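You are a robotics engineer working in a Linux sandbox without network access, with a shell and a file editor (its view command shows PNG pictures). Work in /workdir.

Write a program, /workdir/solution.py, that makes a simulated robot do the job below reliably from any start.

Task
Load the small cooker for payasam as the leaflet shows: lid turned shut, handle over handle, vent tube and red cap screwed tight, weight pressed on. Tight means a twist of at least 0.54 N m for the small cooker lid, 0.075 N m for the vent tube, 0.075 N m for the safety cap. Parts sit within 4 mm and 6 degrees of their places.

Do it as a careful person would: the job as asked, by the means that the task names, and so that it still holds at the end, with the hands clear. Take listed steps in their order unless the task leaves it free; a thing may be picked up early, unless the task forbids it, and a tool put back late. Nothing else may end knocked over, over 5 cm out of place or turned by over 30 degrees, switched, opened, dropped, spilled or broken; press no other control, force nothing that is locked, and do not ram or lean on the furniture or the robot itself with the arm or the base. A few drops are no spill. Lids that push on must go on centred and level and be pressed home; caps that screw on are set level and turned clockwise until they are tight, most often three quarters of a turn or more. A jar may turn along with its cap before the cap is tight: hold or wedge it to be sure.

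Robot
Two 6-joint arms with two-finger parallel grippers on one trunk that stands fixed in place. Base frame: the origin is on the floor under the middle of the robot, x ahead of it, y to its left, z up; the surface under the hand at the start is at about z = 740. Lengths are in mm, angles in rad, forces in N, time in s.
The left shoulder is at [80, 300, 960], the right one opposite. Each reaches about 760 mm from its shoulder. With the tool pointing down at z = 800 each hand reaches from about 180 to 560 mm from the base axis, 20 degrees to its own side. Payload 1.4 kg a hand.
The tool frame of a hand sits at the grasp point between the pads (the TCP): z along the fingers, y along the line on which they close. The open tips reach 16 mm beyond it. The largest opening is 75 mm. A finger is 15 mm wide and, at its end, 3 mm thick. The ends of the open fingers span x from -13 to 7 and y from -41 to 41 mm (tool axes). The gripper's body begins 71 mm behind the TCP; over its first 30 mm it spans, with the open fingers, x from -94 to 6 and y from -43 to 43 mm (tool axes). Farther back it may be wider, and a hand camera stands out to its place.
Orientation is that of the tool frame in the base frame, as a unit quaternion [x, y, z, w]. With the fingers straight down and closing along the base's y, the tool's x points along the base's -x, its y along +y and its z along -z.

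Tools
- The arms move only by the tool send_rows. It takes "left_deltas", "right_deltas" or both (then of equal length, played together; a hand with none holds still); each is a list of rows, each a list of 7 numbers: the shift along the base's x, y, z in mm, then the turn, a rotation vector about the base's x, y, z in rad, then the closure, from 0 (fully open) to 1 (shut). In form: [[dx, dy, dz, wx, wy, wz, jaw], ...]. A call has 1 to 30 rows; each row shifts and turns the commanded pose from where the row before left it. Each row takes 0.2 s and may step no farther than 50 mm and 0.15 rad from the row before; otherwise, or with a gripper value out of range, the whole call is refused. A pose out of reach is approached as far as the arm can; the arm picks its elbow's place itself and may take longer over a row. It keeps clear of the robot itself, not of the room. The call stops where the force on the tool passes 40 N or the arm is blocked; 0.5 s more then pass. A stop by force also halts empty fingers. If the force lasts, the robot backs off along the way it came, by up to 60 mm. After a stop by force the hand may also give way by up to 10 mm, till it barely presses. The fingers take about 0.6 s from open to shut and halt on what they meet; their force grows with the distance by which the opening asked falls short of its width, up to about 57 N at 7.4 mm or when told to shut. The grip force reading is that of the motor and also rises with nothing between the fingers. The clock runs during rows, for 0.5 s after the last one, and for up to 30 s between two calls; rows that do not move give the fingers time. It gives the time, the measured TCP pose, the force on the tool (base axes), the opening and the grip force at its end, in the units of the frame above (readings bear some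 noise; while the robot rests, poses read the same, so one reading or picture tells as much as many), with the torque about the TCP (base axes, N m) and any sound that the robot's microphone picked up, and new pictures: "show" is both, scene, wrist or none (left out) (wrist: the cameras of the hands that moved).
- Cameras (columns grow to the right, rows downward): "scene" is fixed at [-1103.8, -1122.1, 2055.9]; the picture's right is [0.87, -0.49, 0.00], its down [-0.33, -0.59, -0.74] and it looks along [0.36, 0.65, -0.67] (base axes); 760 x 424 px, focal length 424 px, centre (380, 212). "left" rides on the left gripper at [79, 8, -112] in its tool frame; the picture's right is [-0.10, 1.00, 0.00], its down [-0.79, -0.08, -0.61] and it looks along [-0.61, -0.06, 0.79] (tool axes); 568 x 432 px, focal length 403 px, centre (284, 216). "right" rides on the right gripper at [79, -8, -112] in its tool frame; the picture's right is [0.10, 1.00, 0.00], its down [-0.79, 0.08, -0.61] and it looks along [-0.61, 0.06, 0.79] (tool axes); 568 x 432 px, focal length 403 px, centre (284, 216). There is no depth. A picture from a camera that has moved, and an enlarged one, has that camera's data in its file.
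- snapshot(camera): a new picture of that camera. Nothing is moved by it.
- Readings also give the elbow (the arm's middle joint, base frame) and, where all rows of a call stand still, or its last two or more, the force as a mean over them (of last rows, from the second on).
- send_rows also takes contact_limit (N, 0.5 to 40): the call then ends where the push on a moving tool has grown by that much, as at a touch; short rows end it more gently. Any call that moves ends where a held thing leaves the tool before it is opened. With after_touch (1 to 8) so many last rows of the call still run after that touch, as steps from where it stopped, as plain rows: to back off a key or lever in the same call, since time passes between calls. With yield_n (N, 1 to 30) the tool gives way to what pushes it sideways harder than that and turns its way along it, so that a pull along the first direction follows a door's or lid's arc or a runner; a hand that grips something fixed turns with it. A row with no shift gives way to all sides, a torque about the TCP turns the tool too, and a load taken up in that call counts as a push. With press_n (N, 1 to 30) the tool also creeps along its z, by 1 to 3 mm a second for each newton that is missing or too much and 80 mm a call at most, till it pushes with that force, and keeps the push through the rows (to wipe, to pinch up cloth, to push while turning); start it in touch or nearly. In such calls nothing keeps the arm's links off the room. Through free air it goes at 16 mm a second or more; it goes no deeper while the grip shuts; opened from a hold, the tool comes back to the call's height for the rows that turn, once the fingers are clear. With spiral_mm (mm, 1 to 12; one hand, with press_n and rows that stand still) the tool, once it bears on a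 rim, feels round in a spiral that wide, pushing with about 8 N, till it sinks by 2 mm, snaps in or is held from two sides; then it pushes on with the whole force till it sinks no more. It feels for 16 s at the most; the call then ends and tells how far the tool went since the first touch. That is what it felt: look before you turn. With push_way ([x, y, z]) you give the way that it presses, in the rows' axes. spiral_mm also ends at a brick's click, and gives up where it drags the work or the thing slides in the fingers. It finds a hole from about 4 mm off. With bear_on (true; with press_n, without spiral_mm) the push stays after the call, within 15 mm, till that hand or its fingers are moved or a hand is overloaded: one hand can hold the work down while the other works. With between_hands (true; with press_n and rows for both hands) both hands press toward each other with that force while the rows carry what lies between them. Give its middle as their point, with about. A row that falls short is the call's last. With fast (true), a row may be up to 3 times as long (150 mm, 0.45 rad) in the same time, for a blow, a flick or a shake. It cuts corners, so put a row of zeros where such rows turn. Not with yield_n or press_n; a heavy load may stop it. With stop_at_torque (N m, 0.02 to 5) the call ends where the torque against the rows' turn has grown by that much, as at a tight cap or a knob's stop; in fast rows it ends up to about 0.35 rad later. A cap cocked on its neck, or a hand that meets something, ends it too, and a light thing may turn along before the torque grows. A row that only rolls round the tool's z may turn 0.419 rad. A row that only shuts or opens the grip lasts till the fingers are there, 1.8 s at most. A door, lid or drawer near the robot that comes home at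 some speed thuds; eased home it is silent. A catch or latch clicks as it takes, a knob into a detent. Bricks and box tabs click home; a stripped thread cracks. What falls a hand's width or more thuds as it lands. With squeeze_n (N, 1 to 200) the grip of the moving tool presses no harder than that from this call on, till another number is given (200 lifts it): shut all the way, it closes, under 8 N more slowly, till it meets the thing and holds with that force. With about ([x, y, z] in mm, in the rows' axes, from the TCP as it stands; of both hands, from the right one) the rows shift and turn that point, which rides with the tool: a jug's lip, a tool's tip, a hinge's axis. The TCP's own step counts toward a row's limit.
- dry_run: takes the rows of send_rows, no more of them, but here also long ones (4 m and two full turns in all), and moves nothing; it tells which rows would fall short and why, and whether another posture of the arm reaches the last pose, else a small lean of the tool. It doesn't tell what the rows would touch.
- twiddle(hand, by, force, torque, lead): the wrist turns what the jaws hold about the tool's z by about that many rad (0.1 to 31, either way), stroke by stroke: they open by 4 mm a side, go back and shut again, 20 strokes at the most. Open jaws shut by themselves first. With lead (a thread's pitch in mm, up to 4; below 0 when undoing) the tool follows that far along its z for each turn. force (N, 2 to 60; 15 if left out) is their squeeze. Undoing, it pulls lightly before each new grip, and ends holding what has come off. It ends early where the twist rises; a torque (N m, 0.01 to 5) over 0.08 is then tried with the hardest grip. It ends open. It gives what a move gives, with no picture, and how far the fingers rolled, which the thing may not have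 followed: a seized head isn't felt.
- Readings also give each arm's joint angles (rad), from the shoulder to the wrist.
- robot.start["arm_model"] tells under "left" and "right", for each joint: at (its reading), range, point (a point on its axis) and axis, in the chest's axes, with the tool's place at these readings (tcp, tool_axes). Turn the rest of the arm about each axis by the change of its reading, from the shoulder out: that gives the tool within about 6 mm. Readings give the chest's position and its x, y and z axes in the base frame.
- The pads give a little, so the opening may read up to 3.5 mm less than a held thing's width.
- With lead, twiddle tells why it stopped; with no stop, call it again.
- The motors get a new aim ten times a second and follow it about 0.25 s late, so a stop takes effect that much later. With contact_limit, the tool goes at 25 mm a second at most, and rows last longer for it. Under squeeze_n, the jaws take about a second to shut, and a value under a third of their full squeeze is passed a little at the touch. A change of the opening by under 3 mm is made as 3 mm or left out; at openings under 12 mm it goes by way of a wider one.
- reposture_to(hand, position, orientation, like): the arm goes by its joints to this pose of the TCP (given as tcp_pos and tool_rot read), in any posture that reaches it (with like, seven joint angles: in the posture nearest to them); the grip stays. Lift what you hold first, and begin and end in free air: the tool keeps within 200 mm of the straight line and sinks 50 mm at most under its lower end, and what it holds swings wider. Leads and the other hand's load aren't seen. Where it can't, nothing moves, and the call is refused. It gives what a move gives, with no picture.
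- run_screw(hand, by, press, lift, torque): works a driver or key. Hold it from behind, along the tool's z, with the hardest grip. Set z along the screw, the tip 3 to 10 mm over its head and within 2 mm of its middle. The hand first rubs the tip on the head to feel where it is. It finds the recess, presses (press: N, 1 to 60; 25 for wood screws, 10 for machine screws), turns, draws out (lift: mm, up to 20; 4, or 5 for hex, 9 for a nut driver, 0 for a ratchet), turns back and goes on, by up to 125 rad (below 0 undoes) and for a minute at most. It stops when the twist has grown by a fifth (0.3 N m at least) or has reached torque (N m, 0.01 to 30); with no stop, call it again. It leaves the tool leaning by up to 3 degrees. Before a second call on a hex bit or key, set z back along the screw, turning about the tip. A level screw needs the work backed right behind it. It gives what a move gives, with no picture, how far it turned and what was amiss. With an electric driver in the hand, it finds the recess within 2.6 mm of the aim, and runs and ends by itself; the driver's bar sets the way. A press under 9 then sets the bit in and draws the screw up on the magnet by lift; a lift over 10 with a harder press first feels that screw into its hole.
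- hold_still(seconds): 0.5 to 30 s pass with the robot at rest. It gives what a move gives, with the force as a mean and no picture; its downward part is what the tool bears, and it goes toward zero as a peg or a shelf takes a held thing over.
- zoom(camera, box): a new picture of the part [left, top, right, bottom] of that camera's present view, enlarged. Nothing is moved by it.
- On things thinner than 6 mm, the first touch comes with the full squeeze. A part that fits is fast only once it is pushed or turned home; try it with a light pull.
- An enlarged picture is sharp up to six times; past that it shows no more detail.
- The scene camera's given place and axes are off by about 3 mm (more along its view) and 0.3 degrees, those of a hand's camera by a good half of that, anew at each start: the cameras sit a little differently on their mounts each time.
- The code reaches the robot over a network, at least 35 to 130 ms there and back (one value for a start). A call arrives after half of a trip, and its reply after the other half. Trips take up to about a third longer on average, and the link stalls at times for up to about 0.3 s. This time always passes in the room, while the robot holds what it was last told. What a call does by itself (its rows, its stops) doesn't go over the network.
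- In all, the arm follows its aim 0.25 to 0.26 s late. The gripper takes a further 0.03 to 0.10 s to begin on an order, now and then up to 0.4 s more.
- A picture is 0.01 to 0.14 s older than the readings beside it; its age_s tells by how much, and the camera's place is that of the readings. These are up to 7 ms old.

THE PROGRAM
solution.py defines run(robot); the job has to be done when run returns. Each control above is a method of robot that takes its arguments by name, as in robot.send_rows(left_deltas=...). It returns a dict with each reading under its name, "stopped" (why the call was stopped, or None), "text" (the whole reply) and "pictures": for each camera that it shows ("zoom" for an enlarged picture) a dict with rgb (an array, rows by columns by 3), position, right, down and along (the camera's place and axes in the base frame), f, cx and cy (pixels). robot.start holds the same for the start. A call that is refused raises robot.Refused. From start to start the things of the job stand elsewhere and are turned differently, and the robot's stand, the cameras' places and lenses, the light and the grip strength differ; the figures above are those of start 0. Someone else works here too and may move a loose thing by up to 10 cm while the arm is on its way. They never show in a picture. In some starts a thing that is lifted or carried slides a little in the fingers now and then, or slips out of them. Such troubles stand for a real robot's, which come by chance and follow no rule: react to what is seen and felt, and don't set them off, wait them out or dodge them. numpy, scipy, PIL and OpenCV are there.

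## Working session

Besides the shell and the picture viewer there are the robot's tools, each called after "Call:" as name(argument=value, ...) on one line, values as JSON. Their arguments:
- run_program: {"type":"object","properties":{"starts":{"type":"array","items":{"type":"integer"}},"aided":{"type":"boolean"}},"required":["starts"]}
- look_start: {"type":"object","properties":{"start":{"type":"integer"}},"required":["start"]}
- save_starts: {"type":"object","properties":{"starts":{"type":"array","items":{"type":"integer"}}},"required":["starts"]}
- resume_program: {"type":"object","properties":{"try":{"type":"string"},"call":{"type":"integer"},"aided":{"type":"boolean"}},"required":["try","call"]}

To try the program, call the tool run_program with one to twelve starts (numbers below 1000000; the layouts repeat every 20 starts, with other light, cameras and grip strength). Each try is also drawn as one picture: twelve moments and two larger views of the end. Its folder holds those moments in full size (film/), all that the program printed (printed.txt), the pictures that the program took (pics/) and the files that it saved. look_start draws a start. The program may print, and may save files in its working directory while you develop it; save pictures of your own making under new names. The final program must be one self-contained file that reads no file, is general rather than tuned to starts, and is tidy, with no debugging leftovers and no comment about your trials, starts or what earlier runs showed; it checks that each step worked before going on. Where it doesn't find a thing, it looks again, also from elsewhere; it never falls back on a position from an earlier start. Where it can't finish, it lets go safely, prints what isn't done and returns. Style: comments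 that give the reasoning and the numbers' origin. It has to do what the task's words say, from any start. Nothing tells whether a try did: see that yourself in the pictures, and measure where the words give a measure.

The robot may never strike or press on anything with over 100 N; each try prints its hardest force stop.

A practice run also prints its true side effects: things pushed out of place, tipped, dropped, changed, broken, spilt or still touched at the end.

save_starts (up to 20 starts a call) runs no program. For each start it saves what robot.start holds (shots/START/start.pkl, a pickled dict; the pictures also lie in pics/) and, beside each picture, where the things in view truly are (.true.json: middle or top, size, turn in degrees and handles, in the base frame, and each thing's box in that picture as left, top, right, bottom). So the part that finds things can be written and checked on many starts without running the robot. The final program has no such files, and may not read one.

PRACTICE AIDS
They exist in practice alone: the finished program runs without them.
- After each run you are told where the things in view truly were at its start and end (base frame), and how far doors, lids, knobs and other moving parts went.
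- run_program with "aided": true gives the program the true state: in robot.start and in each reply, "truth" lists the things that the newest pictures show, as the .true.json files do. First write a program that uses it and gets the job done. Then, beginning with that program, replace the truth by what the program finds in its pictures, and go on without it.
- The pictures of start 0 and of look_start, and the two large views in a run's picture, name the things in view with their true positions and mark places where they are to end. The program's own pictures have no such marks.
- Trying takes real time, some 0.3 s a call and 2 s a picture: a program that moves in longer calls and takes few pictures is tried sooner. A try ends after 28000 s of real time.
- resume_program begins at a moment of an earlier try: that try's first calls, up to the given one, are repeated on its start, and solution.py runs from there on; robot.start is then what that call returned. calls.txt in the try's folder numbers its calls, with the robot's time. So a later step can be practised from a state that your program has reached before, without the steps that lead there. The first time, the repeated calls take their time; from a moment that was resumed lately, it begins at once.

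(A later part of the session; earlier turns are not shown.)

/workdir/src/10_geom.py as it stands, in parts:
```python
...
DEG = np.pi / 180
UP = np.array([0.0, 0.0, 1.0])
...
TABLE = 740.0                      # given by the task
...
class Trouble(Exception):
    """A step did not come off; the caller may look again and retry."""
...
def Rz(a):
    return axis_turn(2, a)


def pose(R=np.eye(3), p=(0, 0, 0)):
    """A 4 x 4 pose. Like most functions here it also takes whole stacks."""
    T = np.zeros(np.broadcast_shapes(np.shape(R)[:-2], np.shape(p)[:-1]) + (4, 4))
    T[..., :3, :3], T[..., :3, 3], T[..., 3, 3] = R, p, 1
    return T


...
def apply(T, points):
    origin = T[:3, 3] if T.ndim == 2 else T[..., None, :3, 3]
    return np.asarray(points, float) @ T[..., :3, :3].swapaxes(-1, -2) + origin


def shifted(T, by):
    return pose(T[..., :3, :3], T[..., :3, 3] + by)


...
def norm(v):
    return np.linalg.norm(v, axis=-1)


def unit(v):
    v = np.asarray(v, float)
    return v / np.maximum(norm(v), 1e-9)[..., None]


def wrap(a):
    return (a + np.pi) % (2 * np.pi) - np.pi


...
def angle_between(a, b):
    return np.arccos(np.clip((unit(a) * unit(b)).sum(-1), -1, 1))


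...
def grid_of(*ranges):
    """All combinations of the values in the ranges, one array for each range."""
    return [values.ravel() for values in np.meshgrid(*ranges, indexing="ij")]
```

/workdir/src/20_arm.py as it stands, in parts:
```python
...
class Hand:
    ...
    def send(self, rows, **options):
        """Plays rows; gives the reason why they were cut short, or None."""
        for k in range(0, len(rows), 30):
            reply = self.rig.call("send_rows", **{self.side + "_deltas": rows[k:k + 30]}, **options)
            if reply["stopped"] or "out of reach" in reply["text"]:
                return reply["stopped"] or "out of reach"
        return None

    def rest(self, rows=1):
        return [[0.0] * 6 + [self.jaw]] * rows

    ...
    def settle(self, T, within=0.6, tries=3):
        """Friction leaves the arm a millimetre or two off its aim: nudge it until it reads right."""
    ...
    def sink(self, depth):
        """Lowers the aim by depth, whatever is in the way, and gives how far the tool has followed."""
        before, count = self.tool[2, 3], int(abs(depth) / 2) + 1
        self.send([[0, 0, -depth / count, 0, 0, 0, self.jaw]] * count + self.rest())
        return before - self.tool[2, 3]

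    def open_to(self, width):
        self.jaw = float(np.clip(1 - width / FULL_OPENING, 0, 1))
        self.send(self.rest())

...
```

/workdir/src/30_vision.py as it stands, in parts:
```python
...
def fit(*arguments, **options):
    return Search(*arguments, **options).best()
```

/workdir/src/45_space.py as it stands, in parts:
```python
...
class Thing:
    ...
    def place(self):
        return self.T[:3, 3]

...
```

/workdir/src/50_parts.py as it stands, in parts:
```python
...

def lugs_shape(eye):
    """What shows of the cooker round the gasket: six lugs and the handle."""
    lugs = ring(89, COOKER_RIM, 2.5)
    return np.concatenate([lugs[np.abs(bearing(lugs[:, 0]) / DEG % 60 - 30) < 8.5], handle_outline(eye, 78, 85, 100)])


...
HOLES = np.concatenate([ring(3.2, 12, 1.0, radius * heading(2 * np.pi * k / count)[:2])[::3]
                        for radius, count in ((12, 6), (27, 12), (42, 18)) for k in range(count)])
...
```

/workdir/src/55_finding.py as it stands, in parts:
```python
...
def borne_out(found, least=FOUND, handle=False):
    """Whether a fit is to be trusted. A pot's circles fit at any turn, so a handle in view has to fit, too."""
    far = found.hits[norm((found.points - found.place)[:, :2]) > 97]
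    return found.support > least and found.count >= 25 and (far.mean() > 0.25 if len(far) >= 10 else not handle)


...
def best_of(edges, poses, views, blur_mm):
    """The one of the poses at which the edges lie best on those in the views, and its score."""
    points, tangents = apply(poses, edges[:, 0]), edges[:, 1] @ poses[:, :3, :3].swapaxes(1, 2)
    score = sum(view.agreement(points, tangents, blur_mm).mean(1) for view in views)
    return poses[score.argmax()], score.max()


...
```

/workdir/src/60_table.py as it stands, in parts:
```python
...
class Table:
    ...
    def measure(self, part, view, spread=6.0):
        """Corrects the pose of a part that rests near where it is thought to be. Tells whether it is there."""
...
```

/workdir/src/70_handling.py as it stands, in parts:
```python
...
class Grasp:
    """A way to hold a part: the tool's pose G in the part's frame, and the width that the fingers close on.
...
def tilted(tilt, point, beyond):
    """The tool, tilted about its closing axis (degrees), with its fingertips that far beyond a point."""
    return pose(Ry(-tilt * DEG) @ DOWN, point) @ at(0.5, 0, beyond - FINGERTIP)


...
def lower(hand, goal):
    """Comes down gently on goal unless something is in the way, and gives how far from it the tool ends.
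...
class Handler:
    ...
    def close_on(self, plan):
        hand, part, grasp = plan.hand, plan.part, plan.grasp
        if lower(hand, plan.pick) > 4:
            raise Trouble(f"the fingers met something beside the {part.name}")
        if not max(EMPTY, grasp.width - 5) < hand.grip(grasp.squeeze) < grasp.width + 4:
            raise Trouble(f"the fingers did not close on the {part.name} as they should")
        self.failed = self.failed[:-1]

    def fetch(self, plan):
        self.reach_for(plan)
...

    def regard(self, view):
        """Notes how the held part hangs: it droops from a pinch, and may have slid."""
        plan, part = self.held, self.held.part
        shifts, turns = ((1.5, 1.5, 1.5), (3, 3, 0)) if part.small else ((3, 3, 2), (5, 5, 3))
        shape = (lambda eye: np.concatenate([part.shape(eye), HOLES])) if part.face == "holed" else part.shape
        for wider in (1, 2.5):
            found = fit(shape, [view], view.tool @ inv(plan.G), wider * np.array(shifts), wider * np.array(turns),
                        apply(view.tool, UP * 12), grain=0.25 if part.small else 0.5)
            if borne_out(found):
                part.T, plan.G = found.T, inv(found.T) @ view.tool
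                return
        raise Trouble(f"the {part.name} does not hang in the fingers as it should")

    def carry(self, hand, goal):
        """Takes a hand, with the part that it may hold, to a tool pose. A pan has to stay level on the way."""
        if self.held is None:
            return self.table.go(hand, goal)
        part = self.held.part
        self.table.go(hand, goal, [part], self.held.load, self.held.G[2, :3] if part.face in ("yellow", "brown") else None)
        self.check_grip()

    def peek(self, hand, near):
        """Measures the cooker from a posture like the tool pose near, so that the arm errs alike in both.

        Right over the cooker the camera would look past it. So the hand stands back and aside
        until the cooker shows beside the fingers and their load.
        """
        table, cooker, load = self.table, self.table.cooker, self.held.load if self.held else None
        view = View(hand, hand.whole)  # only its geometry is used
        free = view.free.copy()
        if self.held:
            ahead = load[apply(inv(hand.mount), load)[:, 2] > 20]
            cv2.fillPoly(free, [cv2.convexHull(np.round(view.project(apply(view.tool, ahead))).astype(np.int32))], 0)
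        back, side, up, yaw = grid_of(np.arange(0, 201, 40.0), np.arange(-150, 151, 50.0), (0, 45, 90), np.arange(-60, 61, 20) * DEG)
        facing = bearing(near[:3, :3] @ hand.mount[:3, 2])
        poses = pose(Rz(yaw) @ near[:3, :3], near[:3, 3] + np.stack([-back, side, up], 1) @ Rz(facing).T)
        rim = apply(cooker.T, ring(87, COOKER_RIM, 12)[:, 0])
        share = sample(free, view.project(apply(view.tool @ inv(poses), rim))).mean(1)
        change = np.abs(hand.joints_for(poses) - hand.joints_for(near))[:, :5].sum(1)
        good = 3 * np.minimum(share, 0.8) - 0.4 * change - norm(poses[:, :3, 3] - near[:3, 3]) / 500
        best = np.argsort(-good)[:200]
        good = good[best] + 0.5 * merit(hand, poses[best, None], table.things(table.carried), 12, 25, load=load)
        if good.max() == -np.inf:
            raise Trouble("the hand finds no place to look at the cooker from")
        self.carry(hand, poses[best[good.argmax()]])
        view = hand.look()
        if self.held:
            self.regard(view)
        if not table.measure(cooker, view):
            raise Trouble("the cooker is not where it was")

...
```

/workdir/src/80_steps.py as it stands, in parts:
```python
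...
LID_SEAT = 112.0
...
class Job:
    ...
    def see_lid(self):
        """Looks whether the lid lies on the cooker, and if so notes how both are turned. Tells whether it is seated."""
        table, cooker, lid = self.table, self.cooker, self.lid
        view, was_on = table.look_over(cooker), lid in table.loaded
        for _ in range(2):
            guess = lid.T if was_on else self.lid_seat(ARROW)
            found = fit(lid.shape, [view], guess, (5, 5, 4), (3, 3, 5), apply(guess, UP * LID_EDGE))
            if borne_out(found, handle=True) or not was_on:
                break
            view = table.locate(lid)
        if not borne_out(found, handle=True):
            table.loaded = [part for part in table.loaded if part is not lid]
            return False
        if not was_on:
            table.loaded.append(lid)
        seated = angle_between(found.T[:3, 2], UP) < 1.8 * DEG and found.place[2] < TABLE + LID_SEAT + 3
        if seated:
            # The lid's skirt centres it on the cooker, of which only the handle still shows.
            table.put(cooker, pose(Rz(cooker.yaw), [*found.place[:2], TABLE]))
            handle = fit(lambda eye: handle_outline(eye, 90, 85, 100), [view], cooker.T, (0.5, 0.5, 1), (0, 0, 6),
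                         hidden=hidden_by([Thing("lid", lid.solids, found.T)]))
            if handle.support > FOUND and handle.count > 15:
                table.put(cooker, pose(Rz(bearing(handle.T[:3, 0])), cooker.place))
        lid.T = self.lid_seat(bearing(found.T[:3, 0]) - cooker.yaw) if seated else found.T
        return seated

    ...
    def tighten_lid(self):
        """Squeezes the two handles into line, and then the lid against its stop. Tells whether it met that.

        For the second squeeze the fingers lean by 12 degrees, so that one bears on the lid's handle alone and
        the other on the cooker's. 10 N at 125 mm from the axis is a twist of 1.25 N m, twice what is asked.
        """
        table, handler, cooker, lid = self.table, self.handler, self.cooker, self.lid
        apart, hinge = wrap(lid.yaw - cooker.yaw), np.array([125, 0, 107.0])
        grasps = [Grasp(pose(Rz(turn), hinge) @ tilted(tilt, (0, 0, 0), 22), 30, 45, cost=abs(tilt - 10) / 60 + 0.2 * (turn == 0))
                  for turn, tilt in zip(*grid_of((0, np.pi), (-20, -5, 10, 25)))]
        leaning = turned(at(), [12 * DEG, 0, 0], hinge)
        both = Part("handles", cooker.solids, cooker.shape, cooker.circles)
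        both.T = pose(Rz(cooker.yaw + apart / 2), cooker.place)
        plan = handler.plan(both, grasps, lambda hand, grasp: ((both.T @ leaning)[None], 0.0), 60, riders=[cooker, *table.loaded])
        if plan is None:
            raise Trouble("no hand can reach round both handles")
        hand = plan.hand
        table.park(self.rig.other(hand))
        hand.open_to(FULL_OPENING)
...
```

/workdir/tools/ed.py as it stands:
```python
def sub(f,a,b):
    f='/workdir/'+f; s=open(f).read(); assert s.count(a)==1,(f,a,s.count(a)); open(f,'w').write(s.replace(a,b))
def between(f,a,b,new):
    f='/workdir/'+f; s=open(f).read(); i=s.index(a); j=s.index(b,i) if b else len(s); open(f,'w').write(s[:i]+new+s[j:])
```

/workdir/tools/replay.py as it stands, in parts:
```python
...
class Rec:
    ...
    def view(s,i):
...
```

```bash
cd /workdir && cat src/55_finding.py src/60_table.py; cat /tmp/t6.py
```

```text
# ---------------------------------------------------------------- finding things from above

CELL = 2.0
MAP = np.stack(np.meshgrid(np.arange(120, 900, CELL), np.arange(-860, 640, CELL), 0, indexing="ij"), -1)[:, :, 0]
SPIN = pose(Rz(np.arange(0, 360, 10) * DEG))
# The share of its edges that a fit needs to count as found. Shapes laid on the wrong thing stay under 0.35.
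FOUND = 0.4


def borne_out(found, least=FOUND, handle=False):
    """Whether a fit is to be trusted. A pot's circles fit at any turn, so a handle in view has to fit, too."""
    far = found.hits[norm((found.points - found.place)[:, :2]) > 97]
    return found.support > least and found.count >= 25 and (far.mean() > 0.25 if len(far) >= 10 else not handle)


def peaks(score, count, apart):
    """Places on the map of the highest local maxima, with their scores."""
    size = int(apart / CELL) | 1
    i, j = np.nonzero((score == cv2.dilate(score, np.ones((size, size)))) & (score > 0))
    return [(MAP[i[k], j[k]], score[i[k], j[k]]) for k in np.argsort(-score[i, j])[:count]]


def circle_score(views, radii, z):
    """For each place on the map, how well level circles round it at the height z lie on edges."""
    along, seen = np.zeros(MAP.shape[:2] + (2,), np.float32), np.zeros(MAP.shape[:2], np.float32)
    for view in views:
        uv = view.project(MAP + UP * z)
        free = cv2.erode(sample(view.free, uv), np.ones((3, 3))) * (norm(MAP + UP * z - view.eye) < 650)
        root = np.sqrt(sample(blurred(view.rgb, 1.0), uv) + 4)
        gx, gy = cv2.Scharr(root, -1, 0, 1) / 32, cv2.Scharr(root, -1, 1, 0) / 32
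        xx, yy, xy = (gx * gx).sum(2), (gy * gy).sum(2), (gx * gy).sum(2)
        along += np.dstack([xx - yy, 2 * xy]) * (free / (xx + yy + 0.6))[..., None]
        seen += free
    span = np.arange(-100, 101, CELL)
    x, y = np.meshgrid(span, span, indexing="ij")
    band = sum(np.exp(-((np.hypot(x, y) - radius) / 2) ** 2) for radius in radii)
    band, twice = band / band.sum(), 2 * np.arctan2(y, x)
    total = cv2.filter2D(along[..., 0], -1, band * np.cos(twice)) + cv2.filter2D(along[..., 1], -1, band * np.sin(twice))
    return total / (cv2.filter2D(seen, -1, band) + 0.3)


def face_of(view, centre):
    """What a round thing's face looks like: "yellow", "brown", "holed", "plain" or None."""
    points = centre + np.concatenate([ring(radius, 0, 2.0)[:, 0] for radius in range(20, 47, 3)])
    uv = view.project(points[view.sees(points)])
    if len(uv) < 100:
        return None
    red, green, blue = np.median(sample(view.rgb, uv), 0) + 1
    if blue < 0.65 * red:  # green lies 0.7 of the way from blue to red in dal, 0.35 in jaggery
        return "yellow" if green - blue > 0.53 * (red - blue) else "brown"
    if green > 1.25 * red:
        return None
    # The grid's holes make the brightness vary by 0.3 or more; plain steel stays under 0.15.
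    grey, scale = view.rgb.sum(2), view.pixels_per_mm(centre)
    detail = sample(blurred(grey, 1.2 * scale), uv) / (sample(blurred(grey, 4 * scale), uv) + 10)
    return "holed" if np.ptp(np.percentile(detail, (10, 90))) > 0.2 else "plain"


def best_of(edges, poses, views, blur_mm):
    """The one of the poses at which the edges lie best on those in the views, and its score."""
    points, tangents = apply(poses, edges[:, 0]), edges[:, 1] @ poses[:, :3, :3].swapaxes(1, 2)
    score = sum(view.agreement(points, tangents, blur_mm).mean(1) for view in views)
    return poses[score.argmax()], score.max()


def find_large(part, views, bottom):
    """A rough fit of a round part whose underside is at the height bottom, or None."""
    z = bottom + part.circles[0][1]
    for place, score in peaks(circle_score(views, [radius for radius, _ in part.circles], z), 8, 40):
        T = pose(p=place + UP * bottom)
        if part.handled:
            edges = part.shape(UP * 300)
            T, _ = best_of(edges[norm(edges[:, 0, :2]) > 95], T @ pose(Rz(np.arange(0, 360, 1.5) * DEG)), views, 2.0)
        outline = apply(T, part.shape(UP * 300)[:, 0])
        view = max(views, key=lambda v: v.sees(outline).mean() - norm(v.eye - T[:3, 3]) / 1000)
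        if score > 0.08 and (not part.face or face_of(view, place + UP * (z - 6)) == part.face):
            found = fit(part.shape, [view], T, (3, 3, 4), (0.3, 0.3, 1.5))
            if borne_out(found, 0.3, part.handled):
                return found
    return None


def find_small(part, view, near, floor):
    """The fit of a small part that stands or lies within some 20 mm of the place near."""
    shifts = np.stack(grid_of(np.arange(-20, 21, 2.0), np.arange(-20, 21, 2.0), 0), 1)
    lying = pose(p=near * [1, 1, 0] + UP * (floor + part.radius)) @ SPIN @ pose(Ry(np.pi / 2)) @ at(z=-0.35 * part.height)
    guesses = [best_of(part.shape(apply(inv(T), view.eye))[::2], shifted(T, shifts), [view], 1.0)
               for T in [at(near[0], near[1], floor), *lying]]
    guesses = guesses[:1] + sorted(guesses[1:], key=lambda guess: -guess[1])[:4]
    return max((fit(part.shape, [view], T, (1.5, 1.5, 3), (3, 3, 5), apply(T, UP * part.height / 2), grain=0.25)
                for T, _ in guesses), key=lambda found: found.support)


def resting(part, T, eye, floor):
    """A small part's fitted pose, moved along the line of sight till it rests on the floor; its y axis lies level."""
    middle, axis = apply(T, UP * part.height / 2), T[:3, 2] if T[2, 2] < 0.9 else UP
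    R = Rz(bearing(axis)) @ Ry(angle_between(axis, UP))
    height = floor - ((part.corners - UP * part.height / 2) @ R.T)[:, 2].min()
    return pose(R, middle + (middle - eye) * (height - middle[2]) / (middle - eye)[2]) @ at(z=-part.height / 2)


def colour_map(views, z, known):
    """For each place on the map the shares of the views that show it coloured, grey, glinting and red.

    What the known things cover in a view is left out. Places that no view shows have no shares.
    """
    votes, seen = np.zeros(MAP.shape[:2] + (4,), np.float32), np.zeros(MAP.shape[:2] + (1,), np.float32)
    for view in views:
        free = view.free.copy()
        for thing in known:
            for solid in thing.solids:
                corners = apply(thing.T, solid.corners())
                if ((corners - view.eye) @ view.camera[:3, 2]).min() > 20:
                    hull = cv2.convexHull(np.round(view.project(corners)).astype(np.int32))
                    cv2.fillPoly(free, [hull], 0)
                    cv2.polylines(free, [hull], True, 0, 7)
        # Where a tray borders on wood the colours blend to grey; such thin lines don't count.
        green = view.greenness()
        grey = cv2.morphologyEx((np.abs(green) < 0.08).astype(np.uint8), cv2.MORPH_OPEN, np.ones((3, 3))) > 0
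        # Glare on the table is grey, too, but smooth; a small steel part has light next to dark.
        light, size = blurred(view.rgb.sum(2), 0.7), int(8 * view.f / (view.eye[2] - z)) | 1
        glinting = grey & (cv2.erode(light, np.ones((size, size))) < 0.65 * cv2.dilate(light, np.ones((size, size))))
        uv, rays = view.project(MAP + UP * z), MAP + UP * z - view.eye
        weight = (sample(free, uv) * (rays[..., 2] / norm(rays)) ** 4)[..., None]  # steep views count most
        votes += weight * sample(np.dstack([~grey, grey, glinting, green < -0.4]).astype(np.float32), uv)
        seen += weight
    return np.moveaxis(votes / (seen + 0.01), -1, 0)


def largest(mask):
    """The places on the map that make up the largest patch of a mask."""
    _, labels, stats, _ = cv2.connectedComponentsWithStats(mask.astype(np.uint8))
    return MAP[labels == 1 + stats[1:, cv2.CC_STAT_AREA].argmax()] if len(stats) > 1 else np.zeros((0, 3))


def hull_of(places):
    return cv2.convexHull(places[:, :2].astype(np.float32))[:, 0].astype(float)


def inside(hull, points):
    """How far points lie inside a convex outline that runs counterclockwise."""
    along = unit(np.roll(hull, -1, 0) - hull)
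    away = points[..., None, :2] - hull
    return (along[:, 0] * away[..., 1] - along[:, 1] * away[..., 0]).min(-1)


def table_and_leaflet(views, known, trays):
    """The table top's outline, and the leaflet as an obstacle (None where none is seen)."""
    coloured, grey, _, _ = colour_map(views, TABLE, known)
    # Furniture beside the table may be coloured, too: no more than 40 mm beyond the trays' ends is trusted.
    wood = (coloured > 0.6) & (np.abs(MAP[..., 1] - trays[:, 1].mean()) < np.ptp(trays[:, 1]) / 2 + TRAY_HALF[1] + 40)
    top = hull_of(largest(cv2.morphologyEx(wood.astype(np.uint8), cv2.MORPH_OPEN, np.ones((5, 5)))))
    paper = largest(cv2.morphologyEx(((grey > 0.6) & (inside(top, MAP) > 10)).astype(np.uint8), cv2.MORPH_OPEN, np.ones((9, 9))))
    if len(paper) * CELL ** 2 < 5000:
        return top, None
    # Its foot is the longest side that faces the robot; it leans back from there by 36 degrees.
    hull = cv2.approxPolyDP(hull_of(paper).astype(np.float32), 4, True)[:, 0].astype(float)
    sides = np.roll(hull, -1, 0) - hull
    k = sides[:, 1].argmin()
    T = pose(Rz(bearing(sides[k]) + np.pi / 2), [*hull[k], TABLE])
    across = apply(inv(T), paper)[:, 1]
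    return top, Thing("leaflet", [Box((0, 60), (across.min(), across.max()), (0, 330))], T @ pose(Ry(36 * DEG)))


def specks(red, views, known, top, leaflet):
    """Places within reach where a small red or else steel part may be, the likeliest first."""
    share = colour_map(views, TRAY_FLOOR + 8, known)[3 if red else 2]
    share *= (inside(top, MAP) > 10) & (np.minimum(*(norm((MAP - point)[..., :2]) for point in SHOULDER.values())) < 760)
    if leaflet:
        share *= distance([Box((-10, 400), (leaflet.solids[0].low[1] - 10, leaflet.solids[0].high[1] + 10), (-9, 9))],
                          pose(Rz(leaflet.yaw), leaflet.place), MAP + UP * TABLE) > 0
    return [place + UP * (TRAY_FLOOR + 8) for place, score in peaks(blurred(share, 3), 8, 40) if score > 0.08]


# ---------------------------------------------------------------- what is on the table

# Tool places (mm), headings and tilts (degrees) from which a hand sees its half of the table.
# They use every wrist joint over a wide range, which the calibration needs.
OUTLOOKS = {"left": [(300, 300, 1000, 0, 0), (240, 460, 1040, -90, 30), (280, 380, 1000, -45, -15), (400, 160, 1000, -75, -15),
                     (260, 170, 1000, 80, 20), (240, 220, 1000, 30, -15), (480, 340, 1000, 30, -15), (240, 420, 1000, -30, -15)],
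            "right": [(300, -330, 1000, 0, 0), (260, -300, 1000, 75, 10), (240, -420, 1000, 30, -15), (360, -540, 1000, -75, -15),
                      (280, -340, 1000, -60, -15), (240, -200, 1000, -90, 30), (240, -220, 1000, -30, -15), (480, -260, 1000, -15, -15)]}
PARKED = {"left": pose(DOWN, (270, 400, 1010)), "right": pose(DOWN, (270, -430, 1010))}
TRAY_SOLIDS = [Box((-150, 150), (-210, 210), (0, 4)),
               *(Box((x - 3, x + 3), (-210, 210), (0, 10.5)) for x in (-147, 147)),
               *(Box((-150, 150), (y - 3, y + 3), (0, 10.5)) for y in (-207, 207))]


class Table:
    """What the robot knows of the things before it, and how it looks at them and moves among them."""

    def __init__(self, rig):
        self.rig = rig
        self.parts = make_parts()
        self.cooker, self.gasket, self.lid = self.parts[0], *self.parts[5:7]
        self.loaded = []       # the parts that are in or on the cooker
        self.carried = None    # the part that is in a hand
        self.trays, self.furniture, self.top, self.leaflet = [], [], None, None

    def things(self, *without):
        return [thing for thing in (*self.furniture, self.leaflet, *self.parts)
                if thing is not None and thing.T is not None and thing not in without]

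    def off_trays(self, places):
        """Signed distance of places from the nearer tray."""
        return np.min([outside_tray(places, tray) for tray in self.trays], 0)

    def floor(self, places):
        return np.where(self.off_trays(places) < 0, TRAY_FLOOR, TABLE)

    def put(self, part, T):
        """Notes a part's pose. The cooker takes along what is loaded, and so does the lid once it is on."""
        group = [self.cooker, *self.loaded]
        if part.T is not None and part in group and part in (self.cooker, self.lid):
            change = T @ inv(part.T)
            for member in group:
                member.T = change @ member.T
        part.T = T

    # ------------------------------------------------------------ moving

    def go(self, hand, goal, without=(), load=None, upright=None):
        path = []
        for leg in route(hand, goal, self.things(*without), load, upright):
            path += [*leg, leg[-1]]  # a row at rest keeps the lagging arm from cutting the corner
        why = hand.follow(path)
        if why:
            raise Trouble(f"the {hand.side} hand was stopped on its way ({why})")

    def park(self, *hands):
        for hand in hands:
            if norm(gap(hand.tool, PARKED[hand.side])[0]) > 30:
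                self.go(hand, PARKED[hand.side])

    def viewpoint(self, hand, target, reach, things):
        """The tool pose that shows target from most nearly above and reach away, and how good it is."""
        azimuth, tilt = grid_of(bearing(target - SHOULDER[hand.side]) + np.arange(-105, 106, 15) * DEG, np.arange(-45, 31, 7.5) * DEG)
        R = Rz(azimuth) @ Ry(tilt) @ DOWN
        sight = hand.mount[:3, :3] @ unit([0, -0.23, 1])  # the middle of what the gripper leaves free
        T = pose(R, target - R @ (hand.mount[:3, 3] + reach * sight))
        good = (merit(hand, T[:, None], things, 15, 30, opening=FULL_OPENING)
                - 1.2 * angle_between(R @ sight, -UP) - 0.1 * np.abs(hand.joints_for(T)[:, 5]))
        return T[good.argmax()], good.max()

    def look_at(self, target, reach, hands=None):
        """A view of target by the hand that gets the best one."""
        options = [(*self.viewpoint(hand, target, reach + more, self.things()), hand)
                   for more in (0, 50) for hand in hands or self.rig.hands]
        T, good, hand = max(options[:len(options) // 2], key=lambda option: option[1])
        if good == -np.inf:
            T, good, hand = max(options, key=lambda option: option[1])
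        if good == -np.inf:
            raise Trouble("no hand can get a look at the place")
        self.park(self.rig.other(hand))
        hand.open_to(FULL_OPENING)
        self.go(hand, T)
        return hand.look()

    # ------------------------------------------------------------ looking

    def overview(self):
        """Views from all outlooks. They lie above everything within reach."""
        self.park(*self.rig.hands)
        views = []
        for hand in self.rig.hands:
            hand.open_to(FULL_OPENING)
            for *place, azimuth, tilt in OUTLOOKS[hand.side]:
                hand.follow(by_joints(hand, hand.tool, pose(Rz(azimuth * DEG) @ Ry(tilt * DEG) @ DOWN, place)))
                views.append(hand.look())
            hand.follow(by_joints(hand, hand.tool, PARKED[hand.side]))
        return views

    def survey(self):
        """Calibrates both arms and finds what is on the table."""
        views = self.overview()
        trays = []
        for hand in self.rig.hands:
            own = [view for view in views if view.hand is hand]
            hand.mount = camera_mount(hand.side)
            calibrate_mount(hand, own[:4])
            for view in own:
                view.update()
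            trays.append(rough_tray(own, hand.side))
        self.trays, miss = calibrate(self.rig, views, trays)
        if miss > 2.0:
            raise Trouble("the trays' outlines don't fit the pictures")
        self.furniture = [Thing("tray", TRAY_SOLIDS, pose(Rz(yaw), (x, y, TABLE))) for x, y, yaw in self.trays]
        for part in self.parts:
            if not part.small:
                self.spot_large(part, views)
        self.top, self.leaflet = table_and_leaflet(views, [part for part in self.parts if part.T is not None], self.trays)
        self.spot_small(views)
        for part in self.parts:
            if part.T is None:
                self.locate(part)

    def spot_large(self, part, views):
        """Seeks a large part all over the views. Tells whether it was found."""
        on_cooker = part is self.lid and part in self.loaded
        found = find_large(part, views, part.place[2] if on_cooker else TABLE if part is self.cooker else TRAY_FLOOR)
        if found:
            height = part.place[2] if on_cooker else self.floor(found.place)
            self.put(part, pose(Rz(bearing(found.T[:3, 0])), [*found.place[:2], height]))
        return found is not None

    def spot_small(self, views):
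        """Takes a close look at each speck in the views until no small part is missing."""
        for red in (False, True):
            for place in specks(red, views, [part for part in self.parts if part.T is not None], self.top, self.leaflet):
                missing = [part for part in self.parts if part.small and part.T is None and (part.face == "red") == red]
                if missing and all(norm((part.middle - place)[:2]) > 25 for part in self.parts if part.T is not None):
                    self.identify(missing, place)

    def identify(self, candidates, place):
        """Looks closely at a place and notes which of the small parts is there, if any."""
        try:
            hand = self.look_at(place, 190).hand
        except Trouble:
            return False
        view = hand.zoom(place, 42)
        fits = [find_small(part, view, place, self.floor(place)) for part in candidates]
        part, found = max(zip(candidates, fits), key=lambda pair: pair[1].support)
        if borne_out(found):
            part.T = resting(part, found.T, view.eye, self.floor(found.place))
        return borne_out(found)

    def screens(self, part):
        """The things that may hide some of a large part. The pot may hide its own handle."""
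        pot = self.cooker.body if part is self.cooker else self.cooker
        tall = [self.carried] if part is self.lid else [pot, *self.loaded[4:], self.carried]
        return [thing for thing in tall if thing not in (part, None) and thing.T is not None]

    def covered_shape(self, eye):
        """The cooker's shape with the gasket hiding its rim."""
        off = apply(inv(self.cooker.T), self.gasket.place)[:2] if self.gasket in self.loaded else (0, 0)
        seat = np.array([*off, GASKET_SEAT])
        return np.concatenate([self.gasket.shape(eye - seat) + [seat, np.zeros(3)], lugs_shape(eye)])

    def measure(self, part, view, spread=6.0):
        """Corrects the pose of a part that rests near where it is thought to be. Tells whether it is there."""
        if part is self.cooker and self.lid in self.loaded:
            part = self.lid
        if part.small:
            lying = part.T[2, 2] < 0.9
            view = view.hand.zoom(part.middle, 22 + 1.5 * spread)
            found = fit(part.shape, [view], part.T, (spread, spread, 2), (2 * lying, 2 * lying, 6 * lying), part.middle, grain=0.25)
        else:
            hidden = hidden_by(self.screens(part))
            shapes = [part.shape, self.covered_shape] if part is self.cooker else [part.shape]
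            found = max((fit(shape, [view], part.T, (spread, spread, 3), (0, 0, 3 * part.handled), part.middle, hidden)
                         for shape in shapes), key=lambda found: found.support)
            if part is not self.cooker and part not in self.loaded:
                # What has been dropped may rest askew on a tray's rim.
                askew = fit(part.shape, [view], part.T, (spread, spread, 5), (5, 5, 3 * part.handled), part.middle, hidden)
                if borne_out(askew) and (askew.support > found.support + 0.15 or part.T[2, 2] < np.cos(2 * DEG)):
                    part.T = askew.T
                    return True
        if not borne_out(found):
            return False
        # The part's height is known from what it rests on, so what the fit finds amiss there is the arm's own error.
        error = apply(found.T @ inv(part.T), part.middle)[2] - part.middle[2]
        if found.support > 0.6:
            view.hand.correct_height(0.7 * error)
            view.update()
        self.put(part, raised(found.T, -error))
        return True

    def look_over(self, part, hands=None):
        """A view that takes in a whole large part, handle and all."""
        return self.look_at(apply(part.T, [35 * part.handled, 0, part.circles[0][1]]), 150 + 1.5 * part.radius, hands)

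    def locate(self, part):
        """Finds a part anew: first round the place where it was, then anywhere on the table. Gives a view of a large one."""
        if part.small:
            last, part.T = None if part.T is None else part.middle, None
            if last is not None and not self.identify([part], last):
                self.spot_small([self.look_at(last, 280)])
            if part.T is None:
                self.spot_small(self.overview())
            if part.T is not None:
                return None
        else:
            for near in (True, True, False, False):
                view = part.T is not None and self.look_over(part)
                if view and self.measure(part, view):
                    return view
                if not (near and view and self.spot_large(part, [view])) and not self.spot_large(part, self.overview()):
                    break
        raise Trouble(f"the {part.name} is nowhere to be seen")
import sys; sys.path.insert(0,'/workdir/tools')
from replay import *
g=PARTS['grid']; full=lambda e:np.concatenate([g.shape(e),HOLES]); import time
for run in ('032_start0','032_start1','032_start3','032_start5','034_start0','034_start1','034_start5'):
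    r=Rec(run); seen=set(); out=[]
    for f in r.extra['fits']:
        if f[1]!='grid' or f[0] in seen or r.log[f[0]-1][2][r.side(f[0])+'_gripper_width']>5 or len(seen)>2: continue
        seen.add(f[0]); v=r.view(f[0]); t=r.truth(f[0])['cooker grid']; tip=apply(v.tool,UP*12)
        side=np.sign((f[3][:3,3]-tip)@v.tool[:3,1]); guess=f[3]
        o=[]
        for sh,tu in (((3,3,2),(5,5,3)),((1.5,1.5,1.5),(6,6,6))):
            A=fit(g.shape,[v],guess,sh,tu,tip); T,sc=best_of(HOLES,A.T@pose(Rz(np.arange(60)*DEG)),[v],1.0)
            B=fit(full,[v],T,(1,1,1),(1,1,1),tip); o.append(f's{A.support:.2f}>{B.support:.2f} d{norm(A.place-B.place):.1f}')
        out.append(f'{f[0]} '+' / '.join(o))
    print(run[-8:],' | '.join(out))
```

```bash
cd /workdir && cat exp/m3.py exp/trace.py exp/m4.py tools/ed.py last.sh; wc -l exp/logger.py tools/*.py
```

```text
wrapf(Hand,'sink',lambda r,h,d:say(' sink',d,round(r,1),h.force))
wrapf(Job,'see_lid',lambda r,s:say('see_lid',r,f'apart{wrap(s.lid.yaw-s.cooker.yaw)/DEG:.1f}',tell('lid'),tell('cooker')))
wrapf(Job,'tighten_lid',lambda r,s:say('tighten',r))
wrapf(Job,'twist',lambda r,s,h,p,a:say('twist',p.name,round(a/DEG),'M',r,tell(p.name)))
wrapf(Job,'on_post',lambda r,s,p,v:say('on_post',p.name,r and (r.place-s.seat(p)),tell(p.name),tell('cooker')))
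@traced
def run(R):
    J=begin(R)
    steps=[(p.name,J.load,p) for p in J.layers]+[('lid',J.close_lid),('vent tube',J.screw_on,J.vent),('red cap',J.screw_on,J.cap),('weight',J.press_on,J.weight)]
    for name,*step in steps:
        if name in [p.name for p in J.table.loaded] or name in globals().get('SKIP',()): continue
        attempt(J,*step); checkpoint(name)
        if name==globals().get('UNTIL'): break
    J.table.park(*J.rig.hands)


import traceback, inspect as _inspect
TN={'cooker':'small cooker','grid':'cooker grid','dal pan':'dal pan','jaggery pan':'jaggery pan','pan cover':'pan cover','gasket':'rubber gasket','lid':'small cooker lid','vent tube':'vent tube','red cap':'safety cap','weight':'whistle weight'}
DEV={}
def tplace(name):
    t=DEV['R'].truth.get(TN[name])
    if t is None: return None
    c=np.array(t['centre'],float)
    return c-{'cooker':42.7,'lid':48}.get(name,0)*heading(t['yaw']*DEG)-UP*(t['size'][2]/2 if name not in('vent tube','red cap','weight') else 0)
def say(*a): DEV['R'].say(len(DEV['R'].log),*a)
def tell(name,rel=True):
    p=tplace(name)
    if p is None: return ''
    t=DEV['R'].truth[TN[name]]; c=tplace('cooker')
    return f"TRUE{p-(c if rel and name!='cooker' else 0)} y{t['yaw']:.0f} t{t['tilt']}"
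def wrapf(owner,name,after):
    f=owner[name] if isinstance(owner,dict) else getattr(owner,name)
    def g(*a,**k):
        r=f(*a,**k); after(r,*a,**k); return r
    if isinstance(owner,dict): owner[name]=g
    else: setattr(owner,name,g)
def who(shape):
    return next((p.name for p in DEV['J'].table.parts if p.shape is shape),{'<lambda>':'grid' if DEV['J'].table.carried else 'x'}.get(shape.__name__,shape.__name__))
def after_fit(r,shape,views,guess,*a,**k):
    caller=_inspect.stack()[2].function
    if caller=='<genexpr>': caller=_inspect.stack()[3].function
    if caller in('find_large','calibrate_mount','find_small') or r.support<.3 and 'covered' in str(shape): return
    n=who(shape); e=''
    if n in TN and tplace(n) is not None:
        p=next(p for p in DEV['J'].table.parts if p.name==n); e=f"err{(apply(r.T,UP*p.height/2) if p.small else r.place)-tplace(n)}"
    say(' fit',caller,n,views[0].hand.side[0],f's{r.support:.2f} n{r.count} d{r.place-guess[:3,3]} tilt{angle_between(r.T[:3,2],UP)/DEG:.1f}',e)
    DEV['fits'].append((len(DEV['R'].log),n,r.T,guess,views[0].camera,r.support))
wrapf(globals(),'fit',after_fit)
wrapf(globals(),'find_small',lambda r,part,*a:say(' small',part.name,f's{r.support:.2f} n{r.count} tilt{angle_between(r.T[:3,2],UP)/DEG:.0f}','err',None if tplace(part.name) is None else apply(r.T,UP*part.height/2)-tplace(part.name)))
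wrapf(globals(),'find_large',lambda r,part,*a:say(' large',part.name,r and f's{r.support:.2f} err{None if tplace(part.name) is None else r.place-tplace(part.name)}'))
wrapf(globals(),'calibrate',lambda r,*a:say('calib',round(r[1],2)))
wrapf(globals(),'lower',lambda r,h,*a:say(' lower',round(r,1),h.force))
wrapf(Hand,'grip',lambda r,h,*a:say(' grip',r,h.force))
wrapf(Handler,'plan',lambda r,s,part,*a,**k:say('plan',part.name,r and f'{r.hand.side} {r.good:.2f} pick{r.pick[:3,3].round()} z{r.pick[:3,2]} place{r.place[:3,3].round()} z{r.place[:3,2]} w{r.grasp.width}'))
wrapf(Job,'inspect',lambda r,s,part,*a:say('inspect',part.name,r,*((part.place-s.cooker.place,tell(part.name)) if r else ())))
_Tinit=Trouble.__init__
def _ti(s,*a): _Tinit(s,*a); say('TROUBLE',*a)
Trouble.__init__=_ti
_Jinit=Job.__init__
def _ji(s,robot): _Jinit(s,robot); DEV['J']=s
Job.__init__=_ji
def state_of(J):
    t=J.table
    return dict(cal=[(h.offsets,h.stand,h.mount,h.drift,h.jaw) for h in J.rig.hands],T=[p.T for p in t.parts],loaded=[p.name for p in t.loaded],trays=t.trays,top=t.top,
        leaflet=t.leaflet and (t.leaflet.solids[0].low,t.leaflet.solids[0].high,t.leaflet.T))
def checkpoint(name):
    DEV['cp'][name]=(len(DEV['R'].log),pickle.dumps(state_of(DEV['J']))); say('CHECKPOINT',name)
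def begin(R):
    J=Job(R); t=J.table
    if 'STATE' not in globals():
        t.survey(); checkpoint('survey'); return J
    s=pickle.loads(STATE)
    for h,c in zip(J.rig.hands,s['cal']): h.offsets,h.stand,h.mount,h.drift,h.jaw=c; h.look()
    for p,T in zip(t.parts,s['T']): p.T=T
    t.loaded=[p for n in s['loaded'] for p in t.parts if p.name==n]; t.trays=s['trays']; t.top=s['top']
    t.furniture=[Thing("tray", TRAY_SOLIDS, pose(Rz(yaw), (x, y, TABLE))) for x, y, yaw in t.trays]
    if s['leaflet']: t.leaflet=Thing('leaflet',[Box(*np.array(s['leaflet'][:2]).T)],s['leaflet'][2])
    return J
def traced(main):
    def run(robot):
        R=DEV['R']=Logged(robot); DEV['fits']=[]; DEV['cp']={}
        try: main(R)
        except Exception as e:
            R.say('CRASH',traceback.format_exc().replace('\n','\n# ')); print('CRASH',repr(e)[:150])
        J=DEV['J']; R.save(dict(fits=DEV['fits'],cp=DEV['cp'],cal=[[h.offsets,h.stand,h.mount] for h in J.rig.hands]))
    return run
UNTIL='gasket'
def _load(s,part):
    for _ in range(3):
        if s.inspect(part,s.draw_near()): s.table.loaded.append(part); return
        s.table.locate(part); s.put_in(part)
    raise Trouble('x')
Job.load=_load
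def sub(f,a,b):
    f='/workdir/'+f; s=open(f).read(); assert s.count(a)==1,(f,a,s.count(a)); open(f,'w').write(s.replace(a,b))
def between(f,a,b,new):
    f='/workdir/'+f; s=open(f).read(); i=s.index(a); j=s.index(b,i) if b else len(s); open(f,'w').write(s[:i]+new+s[j:])
#!/bin/bash
# last.sh RUN [from] [count] [width]
cd /workdir; grep '^#' runs/$1/log.txt | sed 's/  */ /g; s/\[ /[/g; s/ \]/]/g; s/^# //' | awk -v a=${2:-0} '$1+0>=a || $1!~/^[0-9]/' | head -${3:-80} | cut -c1-${4:-150}
   24 exp/logger.py
   45 tools/ba.py
   22 tools/ba2.py
   25 tools/cal2.py
   27 tools/cal3.py
   32 tools/cal4.py
   23 tools/cal5.py
   41 tools/cal6.py
   27 tools/cal7.py
    4 tools/cp.py
   22 tools/dev.py
   26 tools/dims.py
    4 tools/ed.py
   16 tools/errm.py
    7 tools/errm2.py
   24 tools/errm3.py
   10 tools/fits.py
   55 tools/full.py
   19 tools/inpot.py
   27 tools/lay.py
   43 tools/meas.py
   20 tools/offl.py
   10 tools/pics.py
   46 tools/plans.py
   11 tools/plot.py
   15 tools/radial.py
   30 tools/replay.py
   10 tools/rs.py
   33 tools/rz.py
   47 tools/sfm.py
   30 tools/surv.py
    9 tools/tr.py
   56 tools/traycal.py
   22 tools/vis.py
  862 total
```

```bash
cd /workdir && cat > /tmp/e1.py <<'EOF'
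import sys; sys.path.insert(0,'/workdir/tools')
from ed import *
between('src/70_handling.py','    def regard(self, view):','    def carry(self','''    def regard(self, view):
        """Notes how the held part hangs: it droops from a pinch, and may have slid."""
        plan, part, tips, fits = self.held, self.held.part, apply(view.tool, UP * 12), []
        for shift, turn in ((1.5, 3), (4, 7)) if part.small else ((3, 5), (1.5, 6), (7, 12)):
            found = fit(part.shape, [view], view.tool @ inv(plan.G), [shift] * 3, (turn, turn, 0.6 * turn * (not part.small)),
                        tips, grain=0.25 if part.small else 0.5)
            fits.append(with_holes(part, view, found, tips) if part.face == "holed" else found)
            if borne_out(fits[-1], 0.65):
                break
        found = max(fits, key=lambda found: found.support)
        if not borne_out(found):
            raise Trouble(f"the {part.name} does not hang in the fingers as it should")
        part.T, plan.G = found.T, inv(found.T) @ view.tool

''')
sub('src/55_finding.py','def find_large(part','''def with_holes(grid, view, found, about, hidden=None):
    """The grid's rims are faint. Its holes, laid in at the turn that suits best, fix its pose far better."""
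    T, _ = best_of(HOLES, found.T @ pose(Rz(np.arange(60) * DEG)), [view], 1.0)
    return fit(lambda eye: np.concatenate([grid.shape(eye), HOLES]), [view], T, (1, 1, 1), (1, 1, 1), about, hidden)


def find_large(part''')
sub('src/60_table.py','''    def measure(self, part, view, spread=6.0):
        """Corrects the pose of a part that rests near where it is thought to be. Tells whether it is there."""''','''    def measure(self, part, view, spread=6.0, aslant=False):
        """Corrects the pose of a part that rests near where it is thought to be. Tells whether it is there.

        In a view that is aslant a handle's outline is too vague to go by.
        """''')
sub('src/60_table.py','''            found = max((fit(shape, [view], part.T, (spread, spread, 3), (0, 0, 3 * part.handled), part.middle, hidden)
                         for shape in shapes), key=lambda found: found.support)''','''            found = max((fit(without_handle(shape) if aslant else shape, [view], part.T, (spread, spread, 3),
                             (0, 0, 3 * (part.handled and not aslant)), part.middle, hidden) for shape in shapes),
                        key=lambda found: found.support)''')
sub('src/50_parts.py','def lugs_shape(eye):','''def without_handle(shape):
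    def body(eye):
        edges = shape(eye)
        return edges[norm(edges[:, 0, :2]) < 94]
    return body


def lugs_shape(eye):''')
sub('src/70_handling.py','if not table.measure(cooker, view):','if not table.measure(cooker, view, aslant=True):')
sub('src/60_table.py','''[pot, *self.loaded[4:], self.carried]''','''[pot, *(thing for thing in (self.gasket, self.lid) if thing in self.loaded), self.carried]''')
sub('src/80_steps.py','''        else:
            lower(hand, plan.pick)
            hand.sink(3)  # about 6 N
        hand.settle(shifted(hand.tool, way), 0.6, 4)
        if plan.grasp.width:
            hand.open_to(hand.width + 7)
''','''            hand.slide(way)
            hand.open_to(hand.width + 7)
        else:
            lower(hand, plan.pick)
            hand.slide(way, press_n=3, push_way=[0, 0, -1])
''')
sub('src/20_arm.py','    def open_to(self, width):','''    def slide(self, way, **options):
        """Shifts the aim by a short way, and by the millimetre that friction holds the tool back.

        Correcting this by the readings would wind the soft arm up, and it would then overshoot.
        """
        self.send(self.rest(3) + [[*((way + unit(way)) / 4).tolist(), 0, 0, 0, self.jaw]] * 4 + self.rest(2), **options)

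    def open_to(self, width):''')
sub('src/80_steps.py','''        apart, hinge = wrap(lid.yaw - cooker.yaw), np.array([125, 0, 107.0])
        grasps = [Grasp(pose(Rz(turn), hinge) @ tilted(tilt, (0, 0, 0), 22), 30, 45, cost=abs(tilt - 10) / 60 + 0.2 * (turn == 0))
                  for turn, tilt in zip(*grid_of((0, np.pi), (-20, -5, 10, 25)))]
''','''        apart, hinge = wrap(lid.yaw - cooker.yaw), UP * 107
        grasps = [Grasp(pose(Rz(turn), hinge + [x, 0, 0]) @ tilted(tilt, (0, 0, 0), 22), 30, 45,
                        cost=abs(tilt - 10) / 60 + 0.2 * (turn == 0) + x / 200)
                  for x, turn, tilt in zip(*grid_of((125, 140, 155), (0, np.pi), (-20, -5, 10, 25)))]
''')
sub('src/80_steps.py','''angle_between(found.T[:3, 2], UP) < 1.8 * DEG and found.place[2] < TABLE + LID_SEAT + 3''','''angle_between(found.T[:3, 2], UP) < 2.0 * DEG and found.place[2] < TABLE + LID_SEAT + 4.5''')
EOF
python3 /tmp/e1.py && echo "SKIP=('grid','dal pan','jaggery pan','pan cover')" > exp/m5.py && ./mk.sh exp/m5.py exp/m3.py && time python3 tools/plans.py 0 2 3 2>&1 | cut -c1-260 | tail -12
```

```text
0 [ 338. -140.] r1.9 r2.4 r2.2 r3.0 r1.5 | lid l2.5 r3.0 l2.3 | v[245, 235, 215] r-0.5 r2.3 | r[245, 235, 215] r2.3 | w[245, 235, 215] r1.7 r2.7
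2 [ 338. -110.] l1.9 r2.4 r2.2 r3.0 r1.5 | lid l2.7 r3.0 l2.3 | v[245, 235, 215] ----------r1.3 r1.8 r2.3 | r[245, 235, 215] r2.3 | w[245, 235, 215] r2.6 r2.6
3 [338. -70.] l1.9 r2.4 r2.2 l3.0 r1.5 | lid l2.7 l3.0 l2.3 | v[245, 235, 215] r0.9 r2.3 | r[245, 235, 215] r2.3 | w[245, 235, 210] r2.6 r2.6
real	0m37.769s
user	0m36.915s
sys	0m0.664s
```

Call:
run_program(starts=[0,3], aided=true)

```text
start 0: the program ran to its end; ended at 557 s after 241 calls; force stops 0; side effects: none; picture: runs/035_start0/film.png
truly, at the start (base frame, mm): small cooker middle [395.0, -180.0, 801.0], turned 180.0 degrees; cooker grid middle [454.0, 11.0, 753.0], turned 84.0 degrees; dal pan middle [310.0, -365.0, 762.0], turned 90.0 degrees; jaggery pan middle [460.0, -365.0, 762.0], turned 90.0 degrees; pan cover middle [295.0, 29.0, 757.0], turned 84.0 degrees; rubber gasket middle [439.0, -609.0, 749.0], turned -110.0 degrees; small cooker lid middle [397.0, 215.0, 769.0], turned -96.0 degrees; vent tube middle [561.0, -339.0, 750.0], turned 65.0 degrees; safety cap middle [418.0, -455.0, 751.0], turned -110.0 degrees; whistle weight middle [222.0, -461.0, 752.0], turned 89.0 degrees; green tray middle [390.0, 159.0, 746.0], turned -96.0 degrees; green tray middle [385.0, -505.0, 746.0], turned -90.0 degrees; cooker leaflet middle [702.0, -187.0, 873.0], turned -93.0 degrees
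truly, at the end (base frame, mm): small cooker middle [312.0, -110.0, 801.0], turned 127.0 degrees; cooker grid middle [454.0, 11.0, 753.0], turned 84.0 degrees; dal pan middle [310.0, -365.0, 762.0], turned 90.0 degrees; jaggery pan middle [460.0, -365.0, 762.0], turned 90.0 degrees; pan cover middle [295.0, 29.0, 757.0], turned 84.0 degrees; small cooker lid middle [299.0, -116.0, 877.0], turned 143.0 degrees; vent tube middle [561.0, -339.0, 750.0], turned 65.0 degrees; safety cap middle [418.0, -455.0, 751.0], turned -110.0 degrees; whistle weight middle [222.0, -461.0, 752.0], turned 89.0 degrees; green tray middle [385.0, -505.0, 746.0], turned -90.0 degrees; green tray middle [390.0, 159.0, 746.0], turned -96.0 degrees
Trouble: the fingers don't get round both handles.
Trouble: the fingers don't get round both handles.
Trouble: the fingers don't get round both handles.
Trouble: the fingers don't get round both handles.
Trouble: the fingers don't get round both handles.
Trouble: the fingers don't get round both handles.
CRASH Trouble("the fingers don't get round both handles")

start 3: the program ran to its end; ended at 652 s after 281 calls; force stops 0; side effects: none; picture: runs/035_start3/film.png
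truly, at the start (base frame, mm): small cooker middle [445.0, -80.0, 801.0], turned -180.0 degrees; cooker grid middle [535.0, 119.0, 753.0], turned 87.0 degrees; dal pan middle [358.0, -262.0, 762.0], turned 90.0 degrees; jaggery pan middle [508.0, -261.0, 762.0], turned 90.0 degrees; pan cover middle [376.0, 129.0, 757.0], turned 87.0 degrees; rubber gasket middle [435.0, -501.0, 749.0], turned 90.0 degrees; small cooker lid middle [467.0, 321.0, 769.0], turned -93.0 degrees; vent tube middle [561.0, -349.0, 754.0], turned 112.0 degrees; safety cap middle [485.0, -382.0, 751.0], turned 134.0 degrees; whistle weight middle [389.0, -383.0, 756.0], turned -176.0 degrees; green tray middle [434.0, -401.0, 746.0], turned -90.0 degrees; green tray middle [464.0, 264.0, 746.0], turned -93.0 degrees
truly, at the end (base frame, mm): small cooker middle [317.0, -40.0, 801.0], turned 119.0 degrees; cooker grid middle [535.0, 119.0, 753.0], turned 87.0 degrees; dal pan middle [358.0, -262.0, 762.0], turned 90.0 degrees; jaggery pan middle [508.0, -261.0, 762.0], turned 90.0 degrees; pan cover middle [376.0, 129.0, 757.0], turned 87.0 degrees; rubber gasket middle [337.0, -77.0, 861.0], turned 50.0 degrees; small cooker lid middle [302.0, -45.0, 877.0], turned 137.0 degrees; vent tube middle [560.0, -347.0, 754.0], turned 111.0 degrees; safety cap middle [485.0, -382.0, 751.0], turned 134.0 degrees; whistle weight middle [387.0, -382.0, 757.0], turned 156.0 degrees; green tray middle [434.0, -401.0, 746.0], turned -90.0 degrees; green tray middle [464.0, 264.0, 746.0], turned -93.0 degrees
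Trouble: the fingers don't get round both handles.
Trouble: the fingers don't get round both handles.
Trouble: the fingers don't get round both handles.
Trouble: the fingers don't get round both handles.
Trouble: the fingers don't get round both handles.
Trouble: the fingers don't get round both handles.
CRASH Trouble("the fingers don't get round both handles")
```

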